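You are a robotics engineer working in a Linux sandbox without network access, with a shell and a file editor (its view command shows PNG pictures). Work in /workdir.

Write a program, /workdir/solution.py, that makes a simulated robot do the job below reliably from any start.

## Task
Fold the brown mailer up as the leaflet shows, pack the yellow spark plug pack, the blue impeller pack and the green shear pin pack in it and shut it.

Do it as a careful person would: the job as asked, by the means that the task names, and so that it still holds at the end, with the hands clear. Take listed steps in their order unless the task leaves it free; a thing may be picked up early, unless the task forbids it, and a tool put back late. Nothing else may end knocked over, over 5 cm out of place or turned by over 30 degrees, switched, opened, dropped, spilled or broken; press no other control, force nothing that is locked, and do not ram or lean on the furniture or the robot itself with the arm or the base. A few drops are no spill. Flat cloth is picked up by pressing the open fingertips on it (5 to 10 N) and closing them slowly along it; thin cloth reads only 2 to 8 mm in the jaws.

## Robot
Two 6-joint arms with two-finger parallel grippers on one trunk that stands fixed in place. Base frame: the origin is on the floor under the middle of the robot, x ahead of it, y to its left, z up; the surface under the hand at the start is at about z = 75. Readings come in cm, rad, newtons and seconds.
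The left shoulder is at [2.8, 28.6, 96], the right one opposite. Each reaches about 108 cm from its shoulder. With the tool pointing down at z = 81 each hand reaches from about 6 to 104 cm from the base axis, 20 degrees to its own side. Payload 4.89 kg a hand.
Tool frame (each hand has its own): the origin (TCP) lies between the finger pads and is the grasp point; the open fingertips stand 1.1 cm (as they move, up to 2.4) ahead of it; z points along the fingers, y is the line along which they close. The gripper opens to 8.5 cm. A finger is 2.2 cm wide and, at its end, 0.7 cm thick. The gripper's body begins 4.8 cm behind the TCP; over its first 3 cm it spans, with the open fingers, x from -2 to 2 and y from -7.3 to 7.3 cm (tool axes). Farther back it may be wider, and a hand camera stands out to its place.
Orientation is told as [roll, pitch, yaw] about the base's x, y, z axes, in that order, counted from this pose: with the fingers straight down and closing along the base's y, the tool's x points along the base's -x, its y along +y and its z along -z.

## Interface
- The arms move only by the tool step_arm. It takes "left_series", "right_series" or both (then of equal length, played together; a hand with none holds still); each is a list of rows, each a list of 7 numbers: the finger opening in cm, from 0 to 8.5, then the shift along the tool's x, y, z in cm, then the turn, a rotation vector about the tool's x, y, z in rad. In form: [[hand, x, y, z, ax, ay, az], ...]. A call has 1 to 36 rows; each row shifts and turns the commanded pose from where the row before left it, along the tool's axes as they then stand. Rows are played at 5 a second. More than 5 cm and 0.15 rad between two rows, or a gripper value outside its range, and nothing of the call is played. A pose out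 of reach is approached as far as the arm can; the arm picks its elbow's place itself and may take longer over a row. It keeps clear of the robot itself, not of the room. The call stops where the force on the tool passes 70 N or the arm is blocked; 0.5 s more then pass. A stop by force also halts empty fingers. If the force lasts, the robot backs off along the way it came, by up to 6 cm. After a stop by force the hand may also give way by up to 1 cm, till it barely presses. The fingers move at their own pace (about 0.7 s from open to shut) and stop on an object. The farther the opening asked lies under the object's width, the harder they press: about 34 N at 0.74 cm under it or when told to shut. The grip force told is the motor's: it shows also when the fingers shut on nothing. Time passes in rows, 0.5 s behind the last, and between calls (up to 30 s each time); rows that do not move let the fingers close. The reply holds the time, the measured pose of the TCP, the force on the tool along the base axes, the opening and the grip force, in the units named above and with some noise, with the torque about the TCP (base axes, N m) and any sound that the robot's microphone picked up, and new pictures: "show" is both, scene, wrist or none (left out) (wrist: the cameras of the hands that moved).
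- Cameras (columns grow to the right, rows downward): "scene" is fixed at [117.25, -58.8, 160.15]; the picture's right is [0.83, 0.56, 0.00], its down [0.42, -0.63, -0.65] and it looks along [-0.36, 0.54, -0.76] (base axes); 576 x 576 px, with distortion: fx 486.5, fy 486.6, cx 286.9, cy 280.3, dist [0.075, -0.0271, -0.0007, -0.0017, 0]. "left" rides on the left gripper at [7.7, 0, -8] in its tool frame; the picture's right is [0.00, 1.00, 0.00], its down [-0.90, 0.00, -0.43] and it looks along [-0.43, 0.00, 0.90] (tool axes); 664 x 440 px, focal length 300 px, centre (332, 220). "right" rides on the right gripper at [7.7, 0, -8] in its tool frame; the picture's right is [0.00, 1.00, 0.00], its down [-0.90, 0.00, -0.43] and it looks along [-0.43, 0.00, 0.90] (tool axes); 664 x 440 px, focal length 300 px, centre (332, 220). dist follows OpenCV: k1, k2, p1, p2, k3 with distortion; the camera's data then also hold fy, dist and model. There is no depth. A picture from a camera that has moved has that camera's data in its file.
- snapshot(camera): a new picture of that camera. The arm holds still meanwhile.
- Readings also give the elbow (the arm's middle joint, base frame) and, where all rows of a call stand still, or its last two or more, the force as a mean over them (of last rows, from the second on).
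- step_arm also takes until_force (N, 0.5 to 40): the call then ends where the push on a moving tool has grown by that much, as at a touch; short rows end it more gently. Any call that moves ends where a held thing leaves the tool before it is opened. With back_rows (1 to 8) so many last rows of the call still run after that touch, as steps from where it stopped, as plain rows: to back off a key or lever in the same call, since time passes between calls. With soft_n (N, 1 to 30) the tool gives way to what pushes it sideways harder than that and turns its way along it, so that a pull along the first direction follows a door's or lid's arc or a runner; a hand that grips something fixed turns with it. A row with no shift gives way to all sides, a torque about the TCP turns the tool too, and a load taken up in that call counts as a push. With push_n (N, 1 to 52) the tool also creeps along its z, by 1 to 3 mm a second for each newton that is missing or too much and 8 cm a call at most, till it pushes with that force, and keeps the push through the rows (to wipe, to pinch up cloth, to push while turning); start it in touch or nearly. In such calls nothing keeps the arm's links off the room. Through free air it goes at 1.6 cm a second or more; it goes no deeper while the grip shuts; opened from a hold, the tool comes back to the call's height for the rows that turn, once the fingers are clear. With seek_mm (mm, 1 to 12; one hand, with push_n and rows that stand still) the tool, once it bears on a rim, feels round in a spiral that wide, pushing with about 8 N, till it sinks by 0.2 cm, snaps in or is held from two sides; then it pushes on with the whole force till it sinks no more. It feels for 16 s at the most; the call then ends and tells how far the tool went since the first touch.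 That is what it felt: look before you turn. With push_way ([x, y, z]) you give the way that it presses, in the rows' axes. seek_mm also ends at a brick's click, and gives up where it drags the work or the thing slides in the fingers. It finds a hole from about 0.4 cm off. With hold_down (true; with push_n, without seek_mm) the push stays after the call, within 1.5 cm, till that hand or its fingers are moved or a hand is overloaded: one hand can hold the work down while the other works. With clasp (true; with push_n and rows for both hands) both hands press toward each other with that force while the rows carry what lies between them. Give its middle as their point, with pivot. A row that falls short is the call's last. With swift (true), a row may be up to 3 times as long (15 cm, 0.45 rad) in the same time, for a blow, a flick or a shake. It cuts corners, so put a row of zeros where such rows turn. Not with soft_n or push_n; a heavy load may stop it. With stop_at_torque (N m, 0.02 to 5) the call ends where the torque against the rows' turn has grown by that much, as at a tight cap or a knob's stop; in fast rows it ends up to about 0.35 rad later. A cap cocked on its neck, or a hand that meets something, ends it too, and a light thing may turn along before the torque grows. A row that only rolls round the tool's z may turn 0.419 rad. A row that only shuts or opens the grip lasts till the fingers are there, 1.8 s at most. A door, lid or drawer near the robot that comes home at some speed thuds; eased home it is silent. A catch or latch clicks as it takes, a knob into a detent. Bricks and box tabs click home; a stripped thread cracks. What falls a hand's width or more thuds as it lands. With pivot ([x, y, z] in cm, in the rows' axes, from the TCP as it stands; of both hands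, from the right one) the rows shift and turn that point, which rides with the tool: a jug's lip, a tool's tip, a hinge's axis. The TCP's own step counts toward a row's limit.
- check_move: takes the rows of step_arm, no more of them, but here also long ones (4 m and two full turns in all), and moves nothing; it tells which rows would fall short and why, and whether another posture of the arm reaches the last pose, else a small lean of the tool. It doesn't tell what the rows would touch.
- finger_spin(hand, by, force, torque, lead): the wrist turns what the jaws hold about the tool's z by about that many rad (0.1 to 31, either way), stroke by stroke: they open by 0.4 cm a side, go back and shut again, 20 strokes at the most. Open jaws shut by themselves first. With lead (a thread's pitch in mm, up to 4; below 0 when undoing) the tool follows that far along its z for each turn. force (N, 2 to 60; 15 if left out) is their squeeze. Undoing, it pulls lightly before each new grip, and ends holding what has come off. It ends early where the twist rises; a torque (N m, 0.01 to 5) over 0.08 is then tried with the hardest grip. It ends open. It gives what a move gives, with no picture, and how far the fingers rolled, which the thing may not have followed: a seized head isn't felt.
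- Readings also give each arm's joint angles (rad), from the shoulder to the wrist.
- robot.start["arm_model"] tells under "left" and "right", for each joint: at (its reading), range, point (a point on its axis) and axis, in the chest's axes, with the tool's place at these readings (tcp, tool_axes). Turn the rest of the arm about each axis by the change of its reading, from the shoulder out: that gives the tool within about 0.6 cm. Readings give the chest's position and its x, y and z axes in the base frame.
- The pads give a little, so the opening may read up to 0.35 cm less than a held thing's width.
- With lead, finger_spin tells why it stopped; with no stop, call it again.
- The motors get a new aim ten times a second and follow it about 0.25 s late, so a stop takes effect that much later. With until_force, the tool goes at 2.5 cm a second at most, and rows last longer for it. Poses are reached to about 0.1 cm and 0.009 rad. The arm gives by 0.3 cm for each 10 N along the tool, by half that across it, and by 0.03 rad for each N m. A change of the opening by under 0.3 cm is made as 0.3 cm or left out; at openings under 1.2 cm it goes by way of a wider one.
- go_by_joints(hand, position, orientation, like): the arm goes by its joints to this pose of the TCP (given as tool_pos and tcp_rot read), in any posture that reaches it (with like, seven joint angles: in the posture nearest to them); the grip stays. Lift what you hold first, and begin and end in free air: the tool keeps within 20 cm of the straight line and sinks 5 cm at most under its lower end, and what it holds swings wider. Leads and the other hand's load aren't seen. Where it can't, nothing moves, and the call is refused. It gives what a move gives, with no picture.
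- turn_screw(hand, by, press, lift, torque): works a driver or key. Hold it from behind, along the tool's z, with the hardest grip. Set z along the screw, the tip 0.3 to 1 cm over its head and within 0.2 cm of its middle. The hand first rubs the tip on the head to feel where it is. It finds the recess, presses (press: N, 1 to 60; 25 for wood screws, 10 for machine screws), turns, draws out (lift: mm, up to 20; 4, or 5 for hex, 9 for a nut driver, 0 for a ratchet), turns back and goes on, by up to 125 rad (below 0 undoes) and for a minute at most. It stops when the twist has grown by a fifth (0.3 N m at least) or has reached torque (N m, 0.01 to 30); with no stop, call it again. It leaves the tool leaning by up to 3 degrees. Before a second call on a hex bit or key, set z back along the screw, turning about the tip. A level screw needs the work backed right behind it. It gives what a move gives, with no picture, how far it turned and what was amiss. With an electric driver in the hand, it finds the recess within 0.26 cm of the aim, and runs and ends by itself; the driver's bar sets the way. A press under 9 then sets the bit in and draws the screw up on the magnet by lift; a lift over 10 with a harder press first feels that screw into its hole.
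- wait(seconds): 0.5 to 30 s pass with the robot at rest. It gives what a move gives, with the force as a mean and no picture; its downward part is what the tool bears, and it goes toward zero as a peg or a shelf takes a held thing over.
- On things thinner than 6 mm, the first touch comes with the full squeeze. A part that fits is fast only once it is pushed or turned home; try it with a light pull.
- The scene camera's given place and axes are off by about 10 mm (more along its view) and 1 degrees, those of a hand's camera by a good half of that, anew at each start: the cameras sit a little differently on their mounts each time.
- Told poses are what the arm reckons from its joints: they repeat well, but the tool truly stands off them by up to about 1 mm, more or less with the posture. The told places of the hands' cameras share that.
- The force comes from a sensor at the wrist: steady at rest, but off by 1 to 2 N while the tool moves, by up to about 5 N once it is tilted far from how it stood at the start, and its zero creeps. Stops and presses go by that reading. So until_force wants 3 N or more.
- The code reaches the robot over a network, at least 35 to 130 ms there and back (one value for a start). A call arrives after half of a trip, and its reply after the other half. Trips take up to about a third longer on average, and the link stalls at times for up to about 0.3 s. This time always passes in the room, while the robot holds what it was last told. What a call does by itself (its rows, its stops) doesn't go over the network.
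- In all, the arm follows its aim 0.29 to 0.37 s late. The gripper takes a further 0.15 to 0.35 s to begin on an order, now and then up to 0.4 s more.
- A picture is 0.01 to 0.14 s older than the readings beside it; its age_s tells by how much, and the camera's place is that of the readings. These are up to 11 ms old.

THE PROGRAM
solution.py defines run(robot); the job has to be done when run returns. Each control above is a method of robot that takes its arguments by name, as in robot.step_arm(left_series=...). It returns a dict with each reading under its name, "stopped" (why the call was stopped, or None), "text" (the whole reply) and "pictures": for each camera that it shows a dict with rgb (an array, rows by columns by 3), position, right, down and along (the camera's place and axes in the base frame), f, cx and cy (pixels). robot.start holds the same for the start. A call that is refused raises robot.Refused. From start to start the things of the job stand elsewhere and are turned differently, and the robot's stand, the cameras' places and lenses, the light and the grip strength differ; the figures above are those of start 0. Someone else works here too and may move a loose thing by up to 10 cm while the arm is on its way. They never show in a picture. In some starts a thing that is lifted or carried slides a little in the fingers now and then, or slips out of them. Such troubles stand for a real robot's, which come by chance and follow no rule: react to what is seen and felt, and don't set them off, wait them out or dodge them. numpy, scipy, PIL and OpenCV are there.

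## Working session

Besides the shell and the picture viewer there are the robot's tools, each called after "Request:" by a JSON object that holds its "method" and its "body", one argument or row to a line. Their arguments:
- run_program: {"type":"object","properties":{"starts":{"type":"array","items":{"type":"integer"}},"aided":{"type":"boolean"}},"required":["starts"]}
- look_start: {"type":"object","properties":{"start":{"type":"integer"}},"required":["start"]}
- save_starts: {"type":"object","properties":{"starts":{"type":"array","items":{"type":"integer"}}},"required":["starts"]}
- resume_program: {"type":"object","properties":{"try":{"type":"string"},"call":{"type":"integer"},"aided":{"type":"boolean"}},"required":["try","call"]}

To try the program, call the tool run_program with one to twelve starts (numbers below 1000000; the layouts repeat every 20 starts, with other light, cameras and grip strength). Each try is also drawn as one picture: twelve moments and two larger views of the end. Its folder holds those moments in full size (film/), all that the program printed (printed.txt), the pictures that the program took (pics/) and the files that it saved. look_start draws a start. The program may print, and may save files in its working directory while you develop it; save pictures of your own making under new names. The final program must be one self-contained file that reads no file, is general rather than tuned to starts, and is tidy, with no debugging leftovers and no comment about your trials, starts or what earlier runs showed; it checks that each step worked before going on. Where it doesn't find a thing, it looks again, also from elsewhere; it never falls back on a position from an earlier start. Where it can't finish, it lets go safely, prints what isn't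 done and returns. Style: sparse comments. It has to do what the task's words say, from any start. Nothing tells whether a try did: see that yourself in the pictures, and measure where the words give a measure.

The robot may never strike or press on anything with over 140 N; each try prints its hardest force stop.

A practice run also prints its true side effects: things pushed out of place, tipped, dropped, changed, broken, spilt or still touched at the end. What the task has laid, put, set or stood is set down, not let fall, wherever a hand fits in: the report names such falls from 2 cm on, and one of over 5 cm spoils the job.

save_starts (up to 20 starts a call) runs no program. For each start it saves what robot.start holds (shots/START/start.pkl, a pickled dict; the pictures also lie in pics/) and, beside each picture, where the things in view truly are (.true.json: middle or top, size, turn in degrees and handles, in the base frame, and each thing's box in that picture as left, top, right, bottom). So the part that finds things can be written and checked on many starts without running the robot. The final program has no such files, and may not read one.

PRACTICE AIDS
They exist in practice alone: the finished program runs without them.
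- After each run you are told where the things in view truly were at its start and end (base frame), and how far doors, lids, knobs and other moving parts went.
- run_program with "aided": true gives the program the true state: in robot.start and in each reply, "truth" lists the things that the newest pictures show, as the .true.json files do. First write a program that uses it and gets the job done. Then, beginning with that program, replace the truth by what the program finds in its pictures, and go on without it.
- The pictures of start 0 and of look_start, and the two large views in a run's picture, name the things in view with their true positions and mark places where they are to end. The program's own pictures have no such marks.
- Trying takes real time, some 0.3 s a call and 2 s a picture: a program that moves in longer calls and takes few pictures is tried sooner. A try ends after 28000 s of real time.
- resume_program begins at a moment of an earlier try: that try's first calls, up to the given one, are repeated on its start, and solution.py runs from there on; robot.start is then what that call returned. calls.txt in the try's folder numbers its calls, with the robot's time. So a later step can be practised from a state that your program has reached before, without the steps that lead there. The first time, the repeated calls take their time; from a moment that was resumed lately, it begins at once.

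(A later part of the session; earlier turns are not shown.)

```bash
cd /workdir && cat src/e_fold.py
```

```text
# ---------------------------------------------------------------- folding
# A crease keeps about 0.6 of the bend at which it is held for some seconds, so loose panels are bent far past square.

class Folding(Bench):
    def arc(self, R, origin, out, r, first, last, step=8):
        return [self.touching(R, *hinged(origin, out, Z, r, deg))
                for deg in np.linspace(first, last, int(np.ceil(abs(last - first) / step)) + 1)]

    def front_wall(self):
        self.doubts = [angles('front wall', 0, 90)]
        R, side = tool(lean_v=-30), 1 if self.state['yaw'] > -100 else -1
        workers = [k for k in (side, -side) if self.arms.reaches({
            k: [self.at((4.5 * k, v, z), R) for v, z in ((-12, 10), (-15.5, 3), (-14.5, 0.7), (-3, 3))],
            -k: [self.at((2 * k, 2, z), tool(lean_u=-30 * k)) for z in (12, 1)]})]
        require(workers, 'the front wall is out of reach')
        k = workers[0]
        leaning, watch = tool(lean_u=-30 * k), (10 * k, -12, 18)
        self.move({k: [self.at((18 * k, -12, 18), tool())], -k: [self.at((-2 * k, 2, 12), leaning)]})
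        self.look([k, -k])
        self.press(-k, 2 * k, 2, leaning, (0, 5, 26))
        for force in 9.5, 11, 12.5, None:
            self.go(k, self.at(watch, tool()))
            self.look([k], self.doubts)
            if self.state['front wall'] > 9:
                break
            require(force, 'the front wall does not come off the table')
            self.prise(k, force)
        crease = vec(4.5 * k, -6.15, 0.15)
        self.go(k, self.at((4.5 * k, -15.5, 3), R), self.at((4.5 * k, -14.5, 0.7), R), 1,
                *self.arc(R, crease, -V, 5, 8, 150), step=3)
        self.arms.wait(8)
        self.go(k, *self.arc(R, crease, -V, 5, 150, 75, 12), self.at((4 * k, -12, 10), R), self.at(watch, tool()))
        self.state.update({'front wall': 85, 'left front ear': -8, 'right front ear': -8})
        self.look([k], self.doubts)
        require(self.state['front wall'] > 72, 'the front wall does not stand')
        self.lift_off(-k, 14)
        self.go(1, self.parked(1))

    def prise(self, k, force):
        """Presses a fingertip's side against the front wall's edge and lifts it by friction."""
        start = vec(3 * k, -14.3, 0)
        self.go(k, self.at(start + Z * 8, tool()), self.at(start + Z * 0.8, tool()), 1, self.at(start + Z * 0.3, tool()), 1)
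        zero = self.force(k)
        self.go(k, self.at(start - Z * 0.12, tool()), 2)
        height = self.tips(k)[2] + 0.06 if self.force(k)[2] - zero[2] > 1.5 else -0.08
        self.go(k, self.at(start + Z * height, tool()))
        advance = 0.8
        for _ in range(7):
            half = self.axes @ V * advance / 2
            self.go(k, moved(self.arms.aim[k], half), moved(self.arms.aim[k], 2 * half), 2)
            felt = zero[1] - self.force(k)[1]
            if felt > 0.85 * force:
                break
            advance = min(0.35, (force - felt) / 24)
        arm = vec(0, self.tips(k)[1] + 1.1 + 6.15, 0)
        self.go(k, *[moved(self.arms.aim[k], self.axes @ (rot(-U, deg) @ arm - arm)) for deg in range(3, 46, 3)],
                self.at((4 * k, -15, 5.5), tool()))

    def sweep(self, *keys, step=6):
        """Poses of the right finger behind the back panels.

        A key holds their angle, the distance from the crease, u, the finger's lean back and how far it reaches past.
        """
        poses = []
        for a, b in zip(keys, keys[1:]):
            for deg, r, u, back, past in np.linspace(a, b, int(np.ceil(abs(b[0] - a[0]) / step)) + 1)[1:]:
                R = rot(-U, back) @ tool(lean_u=55)
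                point, normal = hinged(vec(u, 6.15, 0.15), V, Z, r, deg)
                poses.append(self.touching(R, point + R[:, 2] * (0, past, past), normal))
        return poses

    def back_wall(self):
        self.doubts = [angles('back wall', 0, 90), angles('lid', -6, 24)]
        R = tool(lean_u=55)
        self.grip(-1)
        self.place = self.room([(-29, 29, -7, 12), (-17, 17, 12, 33), (17, 33, 20, 33)], 52, 18, -90)
        self.slide(*self.place)
        self.go(1, self.parked(1))
        self.look([1])
        level = self.tilt(1, 20, 9)
        self.go(1, self.at((16, 24, 10), R), self.at((11, 26.2, 5), R), self.at((10.7, 26.2, 0.8), R), 1,
                self.at((6, 26.2, 0.8), R), step=3)
        self.lower(level)
        self.release()

        # the crease is broken with the base held; for the full bend the holder makes way, to the left side flap
        self.press(-1, -4, -1.5, tool(lean_u=-30), (0, 0, 20))
        low, eased, high = (9, 19.8, 6, 0, 3.4), (24, 19.8, 6.2, 0, 3.2), (75, 19.5, 6.6, 10, 2.8)
        self.go(1, *self.sweep(low, eased, high), 5, *self.sweep(high, low, eased), step=2.5)
        self.lift_off(-1)
        self.go(-1, self.at((-19.5, 0, 12), outward(-1, 25), 8.5))
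        self.state.update({'front wall': 84, 'back wall': 28})
        self.look([-1], self.doubts)
        require(self.state['back wall'] > 18, 'the back wall does not lie on the finger')
        self.press(-1, -19.5, 0, outward(-1, 25), (0, 0, 25), 8.5)
        self.look([-1])

        def over(deg):
            return deg, 6.5, 8.2, 0, 0

        self.go(1, *self.sweep(eased, (55, 19.5, 6.4, 20, 3), (72, 19, 6.8, 38, 1), (73, 13, 7.5, 38, 0),
                               (76, 7.5, 8, 35, 0), (90, 6.5, 8.2, 22, 0), over(115), over(140)),
                *self.sweep(over(140), over(156), step=2), step=2.5)
        self.arms.wait(8)
        self.go(1, *self.sweep(over(156), over(115), (81, 7, 8.2, 28, 0)), self.at((19, 12, 9), rot(-U, 25) @ R),
                self.at((26, -2, 20), R))
        self.state.update({'back wall': 86, 'lid': 1, 'left back ear': -14, 'right back ear': -14})
        self.look([1], self.doubts)
        require(self.state['back wall'] > 74, 'the back wall does not stand')
        self.lift_off(-1)

    def ears(self, k):
        names = {end: f'{HAND[k]} {name} ear' for end, name in ((-1, 'front'), (1, 'back'))}
        self.doubts = [angles(name, -12, 90, 17) for name in names.values()]
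        self.grip(-k)
        self.slide(*self.place)
        self.look([k])
        for end, name in names.items():
            if self.state[name] < 72:
                self.ear(k, end)
                self.state[name] = 87
        self.go(k, self.at((17 * k, 0, 16), outward(k)))
        self.look([k], self.doubts)
        require(min(self.state[name] for name in names.values()) > 72, 'an ear is not folded in')

    def ear(self, k, end):
        R, first = rot(Z, -8 * k * end) @ tool(lean_u=55 * k), -52 if end > 0 else -40

        def at(deg, z):
            return self.touching(R, *hinged(vec(10 * k, 6.15 * end, z), U * k, -V * end, 4.9, deg))

        self.go(k, self.at((19 * k, 12 * end, 6), R), at(first, 3), 1,
                *[at(deg, np.interp(deg, (50, 152), (3, 1.7))) for deg in np.linspace(first + 12, 152, 17)], step=3)
        self.arms.wait(6)
        self.go(k, *[at(deg, np.interp(deg, (90, 152), (1, 1.7))) for deg in np.linspace(152, 78, 7)],
                self.at((15 * k, 0, 4), R), self.at((19 * k, 0, 6), R))

    def side_wall(self, k):
        outer, top, inner = names = [f'{HAND[k]} {name}' for name in ('outer wall', 'wall top', 'inner wall')]
        locked = dict(zip(names, (90, 82, 97)))
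        sprung = [(deg, 0, 0) for deg in range(0, 60, 10)] + [(50, 20, 30), (50, 38, 66)]
        self.doubts = [[locked] + [dict(zip(names, bends)) for bends in sprung]]
        first, out, R = self.state[f'{HAND[-k]} outer wall'] < 45, U * k, tool(lean_u=45 * k)
        self.grip(-k)
        self.slide(*self.place)
        self.go(k, self.at(out * 26 + Z * 10, R))
        self.look([k])
        if self.state[top] + self.state[inner] > 40:
            aside = moved(self.rolling(k, 64), self.axes @ out * 7)
            self.go(k, moved(aside, Z * 8), aside, *[self.rolling(k, deg) for deg in range(64, 153, 8)], 2, step=2)
        else:
            about = 20 if first else 10.5
            level = self.state[outer] < 20 and self.tilt(k, about, np.degrees(6.6 / (about + 23.5)))
            self.go(k, self.at(out * 25 + Z * 3, R), 1, self.at(out * 20 + Z * 3, R), step=3)
            if level:
                self.lower(level)
            self.go(k, *self.arc(R, out * 10.33 + Z * 0.15, out, 10.2, 24, 88), 2,
                    *[self.rolling(k, deg) for deg in range(8, 153, 8)], 2)
        clicked = self.lock(k, first)
        self.state.update(locked)
        self.go(k, moved(self.arms.aim[k], Z * 3), self.at((14 * k, -2, 16), tool()))
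        if self.holder is None:
            self.arms.relax(-k, 2.5)
            self.go(-k, self.arms.drawn_back(-k, 9), self.at((-22 * k, -4, 14), tool(lean_u=-45 * k)))
        require(clicked, 'the tabs did not click')
        self.state.update({'front wall': 90, 'back wall': 88.5})
        self.state.update({f'{HAND[k]} {name} ear': 90 for name in ('front', 'back')})
        self.look([k], self.doubts)
        require(self.state[outer] > 80, 'the side wall does not stand')

    def astride(self, k, inner, lean, gap=None):
        """The inner fingertip at that point and, unless a gap is given, the outer pad on the outer wall."""
        across = U * k * np.cos(np.radians(lean)) - Z * np.sin(np.radians(lean))
        if gap is None:
            gap = (10.5 + 3.7 * np.sin(np.radians(max(0, -lean))) - inner[0] * k) / (across[0] * k)
        return self.at(inner + across * gap / 2, tool(lean_u=lean * k), gap)

    def rolling(self, k, deg):
        """The pose that holds the outer wall upright and the inner wall bent over by deg."""
        top, _ = hinged(vec(10.33 * k, 0, 6.45), Z, -U * k, 0.67, min(deg * 0.8, 90))
        point, normal = hinged(top, Z, -U * k, np.interp(deg, (90, 130), (5.2, 5.5)), deg)
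        lean = np.interp(deg, (0, 60, 90, 120, 152), (45, 45, 35, 20, -4))
        inner = point + normal * (0.15 + 0.75 * max(0, np.cos(np.radians(deg + lean))))
        return self.astride(k, inner, lean, min(deg / 9, 7.5) if deg < 90 else None)

    def lock(self, k, first):
        """Squeezes the double wall and draws its tabs into their slots; presses on its top if they don't click."""
        closing = [self.astride(k, vec(u * k, 0, z), lean) for u, z, lean in np.linspace((6.95, 1.53, -4), (9.52, 1.7, 0), 7)]
        shut, clicks = moved(closing[-1], gap=0), self.arms.clicks
        self.go(k, *closing[1:], shut, 3)
        require(0.7 < self.arms.gap(k) < 1.3, 'the inner wall is not down')
        if first:
            self.square_back_wall(-k)
        for depth in 0.7, 1.3, 1.9:
            if self.arms.clicks < clicks + 2:
                self.go(k, moved(shut, -Z * depth), 1, step=0.2)
        self.arms.relax(k, 0)
        self.arms.set_gap(k, 2.5)
        self.go(k, self.at((9.8 * k, 0, 8.5), tool(), 2.5))
        if self.arms.clicks < clicks + 2:
            self.go(k, self.at((9.8 * k, 0, 8.5), tool()), 4, self.at((9.8 * k, 0, 7.2), tool()), 1)
            for z in 6.1, 5.6, 5.2:
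                if self.arms.clicks < clicks + 2:
                    self.go(k, self.at((9.8 * k, 0, z), tool()), 2, step=0.25)
        return self.arms.clicks > clicks

    def square_back_wall(self, k):
        """A back wall that leans holds the wall top up with its ear, so the holder draws it upright by the other."""
        def at(deg, gap, back=0):
            turn = rot(U, deg - 90)
            R = turn @ tool(lean_v=-20)
            return self.at(vec(10 * k, 6.15, 0.15) + turn @ vec(0, -3.65, 1.9) - R[:, 2] * back, R, 0, gap)

        now = min(self.state['back wall'], 88)
        self.release()
        self.go(k, at(now, 3, 9), at(now, 3, 5))
        self.go(k, at(now, 3), 1, step=1.5)
        if self.arms.set_gap(k, 0) > 0.15:
            self.go(k, at(91, 0), moved(at(91, 0), -Z * 0.8), 2, step=0.2)
```

```bash
cd /workdir && cat src/f_shut.py; cat dev/dbg.py
```

```text
# ---------------------------------------------------------------- packing and shutting

SLOTS = {GREEN: (-3.0, -7.8), YELLOW: (3.8, 7.8), BLUE: (0.8, None)}  # u to set down at, u of the far side once pushed


class Job(Folding):
    def grasp(self, pack, state, height=0.0, gap=None):
        """The pose that takes the pack across its width, with the camera away from the lid."""
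        centre = vec(state['x'], state['y'], TABLE + state['z'] + 0.6)
        way = unit((centre - self.point((0, 12, 0))) * (1, 1, 0)) - 0.8 * U
        camera = max(state['yaw'], state['yaw'] + 180, key=lambda deg: heading(deg) @ way)
        R = tool(camera, *(11 * heading(camera)[:2]))
        return centre - R[:, 2] * tip_length(pack.width) + Z * height, R, pack.width + 2 if gap is None else gap

    def approach(self, pack):
        """Ends just over the pack, having seen it from there; looks round where it is not as last seen."""
        lookouts = [(24, 0), (38, 8), (38, -10), (4, -3)]
        state, near = self.packs[pack], 0
        for _ in range(9):
            if state is None:
                require(lookouts, f'the {pack.name} is not in sight')
                self.go(1, moved(self.arms.aim[1], Z * 6), self.at((*lookouts.pop(0), 22), tool(lean_v=-11)), 2)
                x, y, _ = self.arms.aim[1][0]
                state, near = self.spot(pack, [self.arms.view('right')], {'x': x, 'y': y}, 36), 0
                continue
            over = self.grasp(pack, state, 5 if near else 12)
            self.go(1, moved(self.arms.aim[1], Z * max(0, over[0][2] - self.arms.aim[1][0][2])), over, 2)
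            seen = self.packs[pack] = self.spot(pack, [self.arms.view('right')], state, 13)
            stays = seen and np.hypot(seen['x'] - state['x'], seen['y'] - state['y']) < 2
            if stays and near:
                return seen
            state, near = seen, stays
        raise Trouble(f'the {pack.name} does not lie still')

    def is_packed(self, pack):
        state = self.packs[pack]
        if state is None:
            return False
        corners = np.array([self.local(corner) for corner in pack.posed(pack.corners, state)[0]])
        return np.all(abs(corners - 0.3 * V) < (8.7, 5.5, 4))

    def pack(self, pack):
        self.doubts = []
        u, far_side = SLOTS[pack]
        if self.holder:
            self.release()
            self.move({k: [self.parked(k)] for k in HAND})
            self.look([1, -1])
        state = self.approach(pack)
        self.go(1, self.grasp(pack, state, 3.5))
        require(not self.go(1, self.grasp(pack, state), step=0.5, until_force=8), 'a finger landed on something')
        squeeze = pack.width - 0.8
        self.picked = self.grasp(pack, state, gap=squeeze)
        require(abs(self.arms.set_gap(1, squeeze) - pack.width) < 0.45, f'the {pack.name} is not in the fingers')

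        R = tool(lean_v=-11)

        def at(u, v, z):
            return self.at((u, v, z), R, pack.width, squeeze)

        boxed = abs(self.local(self.picked[0])[0]) < 10
        self.go(1, moved(self.picked, Z * 2), moved(self.picked, Z * 8), *[] if boxed else [at(20, -2, 9.5)],
                at(u, -1.5, 9.5), 1, carrying=True)
        require(self.arms.gap(1) > squeeze + 0.3, f'the {pack.name} slipped out')
        x, y, z = self.point((u, -1.5, 8.9))
        held = {'x': x, 'y': y, 'z': z - TABLE, 'yaw': self.state['yaw'] + 90}
        seen, agree, _ = find(self.look([1]), pack, held, 3, 1, [held['yaw']], {'x': 1, 'y': 1, 'z': 0.5, 'yaw': 1})
        slid = self.axes[:2, 1] @ (seen['x'] - x, seen['y'] - y) if agree > 15 else 0
        self.go(1, at(u, 0.35 - slid, 9), 1, at(u, 0.35 - slid, 4.2), step=1.5, carrying=True)
        self.go(1, at(u, 0.35 - slid, 0.5), step=0.3, until_force=4, carrying=True)
        require(self.tips(1)[2] < 2.4, f'the {pack.name} does not go down')
        self.picked = None
        self.arms.set_gap(1, pack.width + 0.7)
        if far_side:
            k = np.sign(far_side)
            start, end = u - k * (pack.width / 2 + 1.5), far_side - k * (pack.width + 0.7)
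            self.go(1, moved(self.arms.aim[1], Z * 3), 1, self.at((start, 0.35, 4.2), R), 3, self.at((start, 0.35, 1), R), 1,
                    self.at((end, 0.35, 1), R), 2, self.at((end - k * 0.6, 0.35, 1), R), step=1.5)
        self.go(1, moved(self.arms.aim[1], Z * 8), self.at((0, -1, 14), R, 6))
        views = self.look([1])
        for other in list(SLOTS)[:list(SLOTS).index(pack) + 1]:
            self.packs[other] = self.spot(other, views, self.state, 12)
        self.go(1, self.at((20, -3, 14), R, 6))
        require(self.is_packed(pack), f'the {pack.name} does not lie in the mailer')

    def make_ready(self):
        """Brings the box farther out, where the hands can lean over it toward the robot."""
        self.doubts = []
        self.go(1, self.parked(1))
        self.grip(-1)
        self.slide(*self.room([(-13, 13, -8, 9), (-20, 20, 9, 22)], 62, 16, -106))
        self.release()
        self.move({k: [self.parked(k)] for k in HAND})
        self.look([1, -1])

    def on_lid(self, lid, bend=None):
        """Origin and axes of the lid, or of the tuck flap at that bend: z runs along the panel, v out of its back."""
        back = rot(U, np.clip(self.state['back wall'], 87, 90) - 90)
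        origin, turn = vec(0, 6.15, 0.15) + back @ Z * 6.29, back @ rot(U, lid)
        return (origin, turn) if bend is None else (origin + turn @ Z * 11.98, turn @ rot(U, bend))

    def wings(self):
        """Both hands bend the wings and bring the lid over till the wings are inside the side walls."""
        names = {k: HAND[k] + ' lid wing' for k in HAND}
        self.doubts = [angles('lid', 0, 60), *[angles(name, 0, 90, 15) for name in names.values()]]
        self.move({k: [self.at((18 * k, -4, 22), outward(k), 4)] for k in HAND})
        self.look([1, -1], self.doubts)

        def at(k, lid, wing, gap, back=0):
            origin, turn = self.on_lid(lid)
            bent = rot(Z, -k * wing)
            return self.at(origin + turn @ (vec(9.2 * k, 0, 7.7 + back) + bent @ U * k * 3), turn @ bent @ outward(k), 0, gap)

        def both(*keys):
            self.move({k: [key if isinstance(key, int) else at(k, *key) for key in keys] for k in HAND})

        lid, bent = self.state['lid'], np.mean([self.state[name] for name in names.values()])
        both((lid, bent, 4, 9), 1, (lid, bent, 4), 1)
        both((lid, bent, 0))
        require(all(0.15 < self.arms.gap(k) < 0.7 for k in HAND), 'a wing is not in the fingers')
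        upright = min(lid, 10)
        both((upright, bent, 0), *[(upright, wing, 0) for wing in np.linspace(bent, 96, 13)[1:]], 2,
             *[(deg, 96, 0) for deg in np.linspace(upright, 58, 10)[1:]], (58, 90, 0))
        self.arms.wait(5)
        both((50, 90, 0))
        both((50, 90, 2))
        both((50, 90, 2, 5), 1)
        self.move({k: [moved(self.arms.aim[k], self.axes @ U * 8 * k), self.at((22 * k, -4, 20), outward(k), 2)] for k in HAND})
        self.state.update({'lid': 42, **dict.fromkeys(names.values(), 88)})
        self.look([1, -1], self.doubts)
        require(self.state['lid'] > 27 and min(self.state[name] for name in names.values()) > 75, 'the wings are not inside')

    def tuck_flap(self):
        """The left hand takes the flap from the side and bends it."""
        self.doubts = [angles('lid', 12, 72), angles('tuck flap', 0, 90, 10)]
        lid, bent = self.state['lid'], self.state['tuck flap']

        def at(lid, bend, u, gap):
            origin, turn = self.on_lid(lid, bend)
            return self.at(origin + turn @ vec(-u, 0, 3.2), turn @ np.column_stack([Z, -V, U]), 0, gap)

        self.go(-1, at(lid, bent, 18, 3.5), at(lid, bent, 11, 3.5), at(lid, bent, 6.3, 3.5), 1)
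        require(0.15 < self.arms.set_gap(-1, 0) < 0.7, 'the tuck flap is not in the fingers')
        self.go(-1, *[at(*key, 6.3, 0) for key in np.linspace((lid, bent), (47, 95), 13)[1:]], 15,
                *[at(47, bend, 6.3, 0) for bend in (87, 78, 69, 60)])
        self.arms.set_gap(-1, 2.5)
        self.go(-1, at(47, 60, 16, 2.5), self.at((-22, -4, 20), outward(-1), 6))
        self.state.update({'lid': 42, 'tuck flap': 54})
        self.look([1, -1], self.doubts)
        require(self.state['tuck flap'] > 30, 'the tuck flap is not bent')

    def shut(self):
        """One hand, astride the lid's front crease, guides the flap in and presses; the other backs the box."""
        def inside(lid):
            return 180 - lid - np.degrees(np.arcsin(12 * (1 - np.sin(np.radians(lid))) / 5.6))

        def astride(lid, bend, back=0, wider=0):
            (a, A), (b, B) = self.on_lid(lid), self.on_lid(lid, bend)
            a, b = a + A @ vec(0, 0.15, 9), b + B @ vec(0, 0.15, 3.8)
            across = unit(b - a)
            R = np.column_stack([-U, -across, np.cross(U, across)])
            return self.at((a + b) / 2 - R[:, 2] * back, R, min(np.linalg.norm(b - a) + wider, 8.5))

        def pressing(lid, lean):
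            origin, turn = self.on_lid(lid)
            R = tool(180, lean_v=-lean)
            return self.at(origin + turn @ vec(0, 0.15, 9) - R[:, 1] * 2.6, R, 5.2)

        self.doubts = [[{'lid': lid, 'tuck flap': bend} for lid in range(24, 91, 6) for bend in (50, 68)]
                       + [{'lid': lid, 'tuck flap': inside(lid)} for lid in range(66, 91, 3)],
                       *[angles(HAND[k] + ' lid wing', 45, 90, 15) for k in HAND]]
        lid, bend = self.state['lid'], self.state['tuck flap']
        R = tool(0, 45, 25)
        stop = vec(0, 6.45 + tip_extent(R, V), 4.3)
        self.go(1, self.at((20, 12, 14), R), self.at(stop + vec(2, 2.5, 2), R), self.at(stop, R))
        if bend < inside(max(lid, 62)) - 8:
            self.go(-1, astride(lid, bend, 7, 1.5), astride(lid, bend, 1.5, 1.5), astride(lid, bend, 0, 0.6), 1,
                    *[astride(*key) for key in np.linspace((lid, bend), (max(lid, 54), 118), 9)[1:]], 3)
            self.go(-1, *[astride(deg, 118) for deg in (57, 60, 63, 66, 69)], 2, pressing(70, 32), 2, pressing(72, 15))
        else:
            self.go(-1, moved(pressing(lid, 5), Z * 6), pressing(lid, 5))
        self.go(-1, *[pressing(deg, 5) for deg in (76, 80, 84, 87, 90, 92) if deg > lid], 10)
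        self.lift_off(-1)
        self.lift_off(1)
        self.move({k: [self.at((24 * k, -6, 14), tool(lean_u=30 * k))] for k in HAND})
        self.arms.wait(4)
        self.state.update({'lid': 90, 'tuck flap': 90})
        self.look([1, -1], self.doubts)
        require(self.state['lid'] > 84 and self.state['tuck flap'] > 80, 'the lid does not stay shut')

    def steps(self):
        return [('raising the front wall', self.front_wall), ('raising the back wall', self.back_wall),
                *[(f'folding the {HAND[k]} ears in', partial(self.ears, k)) for k in (1, -1)],
                *[(f'rolling the {HAND[k]} side wall', partial(self.side_wall, k)) for k in (-1, 1)],
                *[(f'packing the {pack.name}', partial(self.pack, pack)) for pack in SLOTS],
                ('setting the box ready', self.make_ready),
                ('bending the wings', self.wings), ('bending the tuck flap', self.tuck_flap),
                ('shutting the lid', self.shut)]

    def attempt(self, name, step):
        for tries in range(4):
            try:
                if tries:
                    self.withdraw()
                    self.look([1, -1], self.doubts)
                step()
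                return True
            except (Trouble, self.robot.Refused) as trouble:
                print(f'{name}: {trouble}')
        return False


def run(robot):
    job = Job(robot)
    steps = job.steps()
    try:
        job.survey()
        while steps and job.attempt(*steps[0]):
            del steps[0]
        if steps:
            job.withdraw()
    except (Trouble, robot.Refused) as trouble:
        print(trouble)
    print('not done: ' + ', '.join(name for name, _ in steps) if steps else 'the mailer is packed and shut')


# ---- development only
import inspect, pickle, base64, time as _time
np.set_printoptions(precision=2, suppress=True, linewidth=220)
RESUME = None; LAST = None; TRIES = 2; FIX = True
LOG = []; FITS = []; LOOKS = []
_fit = fit
def fit(*a, **k):
    r = _fit(*a, **k); FITS.append((int(r[1]), round(float(r[2]), 2))); return r
def say(*a, loud=False):
    LOG.append(' '.join(map(str, a)))
    if loud: print(*a)
def short(n):
    return n.replace('left ', 'L').replace('right ', 'R').replace(' wall', '').replace('lid wing', 'wing').replace('tuck ', '').replace(' ear', 'E').replace('wall ', '')
class Spy:
    def __init__(s, robot, n=0):
        s.r, s.n, s.Refused, s.start, s.seen, s.truth, s.job, s.t = robot, n, robot.Refused, robot.start, {}, {}, None, 0
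        s.take(robot.start); s.shown = {}
    def take(s, r):
        t = r.get('truth') or []; t = t['things'] if isinstance(t, dict) else t
        s.seen = {x['name'].replace('brown mailer ', ''): x for x in t}; s.truth.update(s.seen); s.t = r.get('time', s.t)
    def true(s, T=None):
        T = T or s.seen; A = []; P = []; Y = []
        for n, (q, d) in {'brown mailer': ((0, 0), 0), 'back wall': ((0, 6.15), 0), 'front wall': ((0, -6.15), 180), 'left outer wall': ((-10.33, 0), -90), 'right outer wall': ((10.33, 0), 90)}.items():
            t = T.get(n)
            if t is None: continue
            A.append(q); P.append((t.get('pivot') or t['centre'])[:2])
            if 'axis' in t: Y.append(heading(np.degrees(np.arctan2(t['axis'][1], t['axis'][0])) + d))
        st = {h: T[h]['now'] for h in Mailer.HINGES if h in T}
        if Y:
            y = np.mean(Y, 0); yaw = np.degrees(np.arctan2(y[1], y[0])); c = np.mean(np.array(P) - np.array(A) @ rot(Z, yaw)[:2, :2].T, 0)
            st.update(x=c[0], y=c[1], yaw=yaw)
        return st
    def __getattr__(s, name):
        def call(**k):
            w = '>'.join(f.function for f in inspect.stack(0)[::-1] if f.function not in ('run', 'attempt', 'go', 'move', 'call', '<module>', '<listcomp>', 'view', 'both') and f.filename == __file__)
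            s.n += 1
            try: r = getattr(s.r, name)(**k)
            except s.Refused as e:
                say(s.n, w, 'REFUSED', e, loud=True); raise
            if name == 'check_move':
                say(s.n, w, 'check', r['text'][:300]); return r
            s.take(r)
            if name == 'snapshot':
                s.views.append(dict(s.seen)); return r
            old, s.job.arms.reply = s.job.arms.reply, r; out = []
            for h in HAND:
                F = s.job.force(h)
                if HAND[h] + '_series' in k or np.linalg.norm(F) > 4: out.append(f"{HAND[h][0].upper()}{s.job.tips(h)}F{np.round(F).astype(int)}g{s.job.arms.gap(h):.2f}".replace('  ', ' '))
            s.job.arms.reply = old; st = s.true(); ch = {h: v for h, v in st.items() if abs(v - s.shown.get(h, 0)) > (0.12 if h in 'xy' else 0.7 if h == 'yaw' else 1.4)}; s.shown.update(ch)
            ex = [l[:200] for l in r['text'].split('\n') if not l.startswith(('time', 'left_', 'right_', 'chest', 'stopped', 'stops so', 'left joints', 'right joints'))]
            say(s.n, f'{s.t:.0f}s', w, *out, '|', *[f'{short(h)}={v:.1f}' if h in ('x', 'y', 'yaw') else f'{short(h)}={v:.0f}' for h, v in ch.items()], (r["stopped"] or "")[:190], *ex)
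            return r
        return call
    views = []
class Debug(Job):
    def look(self, hands, doubts=()):
        prior = dict(self.state); del FITS[:]; spy = self.robot; del spy.views[:]; failed = None; views = []; view = self.arms.view
        self.arms.view = lambda c: views.append(view(c)) or views[-1]
        try: super().look(hands, doubts)
        except Trouble as t: failed = t
        del self.arms.view
        T = {}; [T.update(v) for v in spy.views]; st = spy.true(T) if T else {}
        err = {h: self.state[h] - v for h, v in st.items()}
        e = {short(h): round(float(v), 2 if h in 'xy' else 1) for h, v in err.items() if h in ('x', 'y', 'yaw') or abs(v) > 4}
        bad = failed or any(abs(v) > (0.5 if h in 'xy' else 2.5 if h == 'yaw' else 12 if any(h in o[0] for o in doubts) else 999) for h, v in err.items())
        say('   look', spy.n, 'BAD' if bad else '', failed or '', FITS, e, loud=bool(bad))
        LOOKS.append(dict(n=spy.n, hands=hands, doubts=doubts, prior=prior, true=st, got=dict(self.state), mounts={c: m.copy() for c, m in self.arms.mounts.items()}))
        if bad and FIX and 'x' in st: self.state.update(st)
        elif failed: raise failed
        return views
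    def spot(self, pack, views, near, reach):
        del FITS[:]; r = super().spot(pack, views, near, reach); t = self.robot.seen.get(pack.name) or self.robot.truth.get(pack.name)
        say('   spot', self.robot.n, pack.name[:5], FITS, r and t and vec(r['x'] - t['centre'][0], r['y'] - t['centre'][1], r['z'] + TABLE - t['foot_top_z'][0], wrap(r['yaw'] - t['yaw'], 180)),
            t and ('true', self.local(np.array(t['centre'])), wrap(t['yaw'] - self.state['yaw'], 180).__round__(), t['tilt']))
        return r
    def belief(self):
        return dict(state=self.state, doubts=self.doubts, packs={p.name: v for p, v in self.packs.items()}, free=self.free, place=self.place, holder=self.holder, mounts=self.arms.mounts, aim=self.arms.aim, n=self.robot.n)
def run(robot):
    b = RESUME and pickle.loads(base64.b64decode(RESUME)); spy = Spy(robot, b['n'] if b else 0); job = spy.job = Debug(spy); steps = job.steps(); B = {}
    try:
        if b:
            job.state, job.doubts, job.free, job.place, job.holder, job.arms.mounts, job.arms.aim = (b[k] for k in ('state', 'doubts', 'free', 'place', 'holder', 'mounts', 'aim'))
            job.packs = {p: b['packs'][p.name] for p in SLOTS}; first = b['step']
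        else:
            job.survey(); first = 0; st = spy.true(spy.truth)
            say('survey', FITS[-3:], vec(*[job.state[k] - st.get(k, 0) for k in ('x', 'y', 'yaw')]), job.arms.mounts['left'], job.arms.mounts['right'], loud=True)
        steps = STEPS(job) if 'STEPS' in globals() else steps
        for i, (name, step) in list(enumerate(steps))[first:LAST]:
            B[i] = pickle.loads(pickle.dumps({**job.belief(), 'step': i})); say('==', i, name, 'after call', spy.n, f't={spy.t:.0f}', loud=True)
            for tries in range(TRIES):
                try:
                    if tries: job.withdraw(); job.look([1, -1], job.doubts)
                    step(); break
                except (Trouble, robot.Refused) as t: say('TROUBLE', t, loud=True)
            else: break
        else: B[i + 1] = {**job.belief(), 'step': i + 1}
        say('end', {short(h): round(v, 1) for h, v in spy.true(spy.truth).items()}, loud=True)
    except Exception:
        import traceback; say(traceback.format_exc(), loud=True)
    finally:
        open('log.txt', 'w').write('\n'.join(LOG) + '\n'); pickle.dump((B, LOOKS), open('belief.pkl', 'wb'))
```

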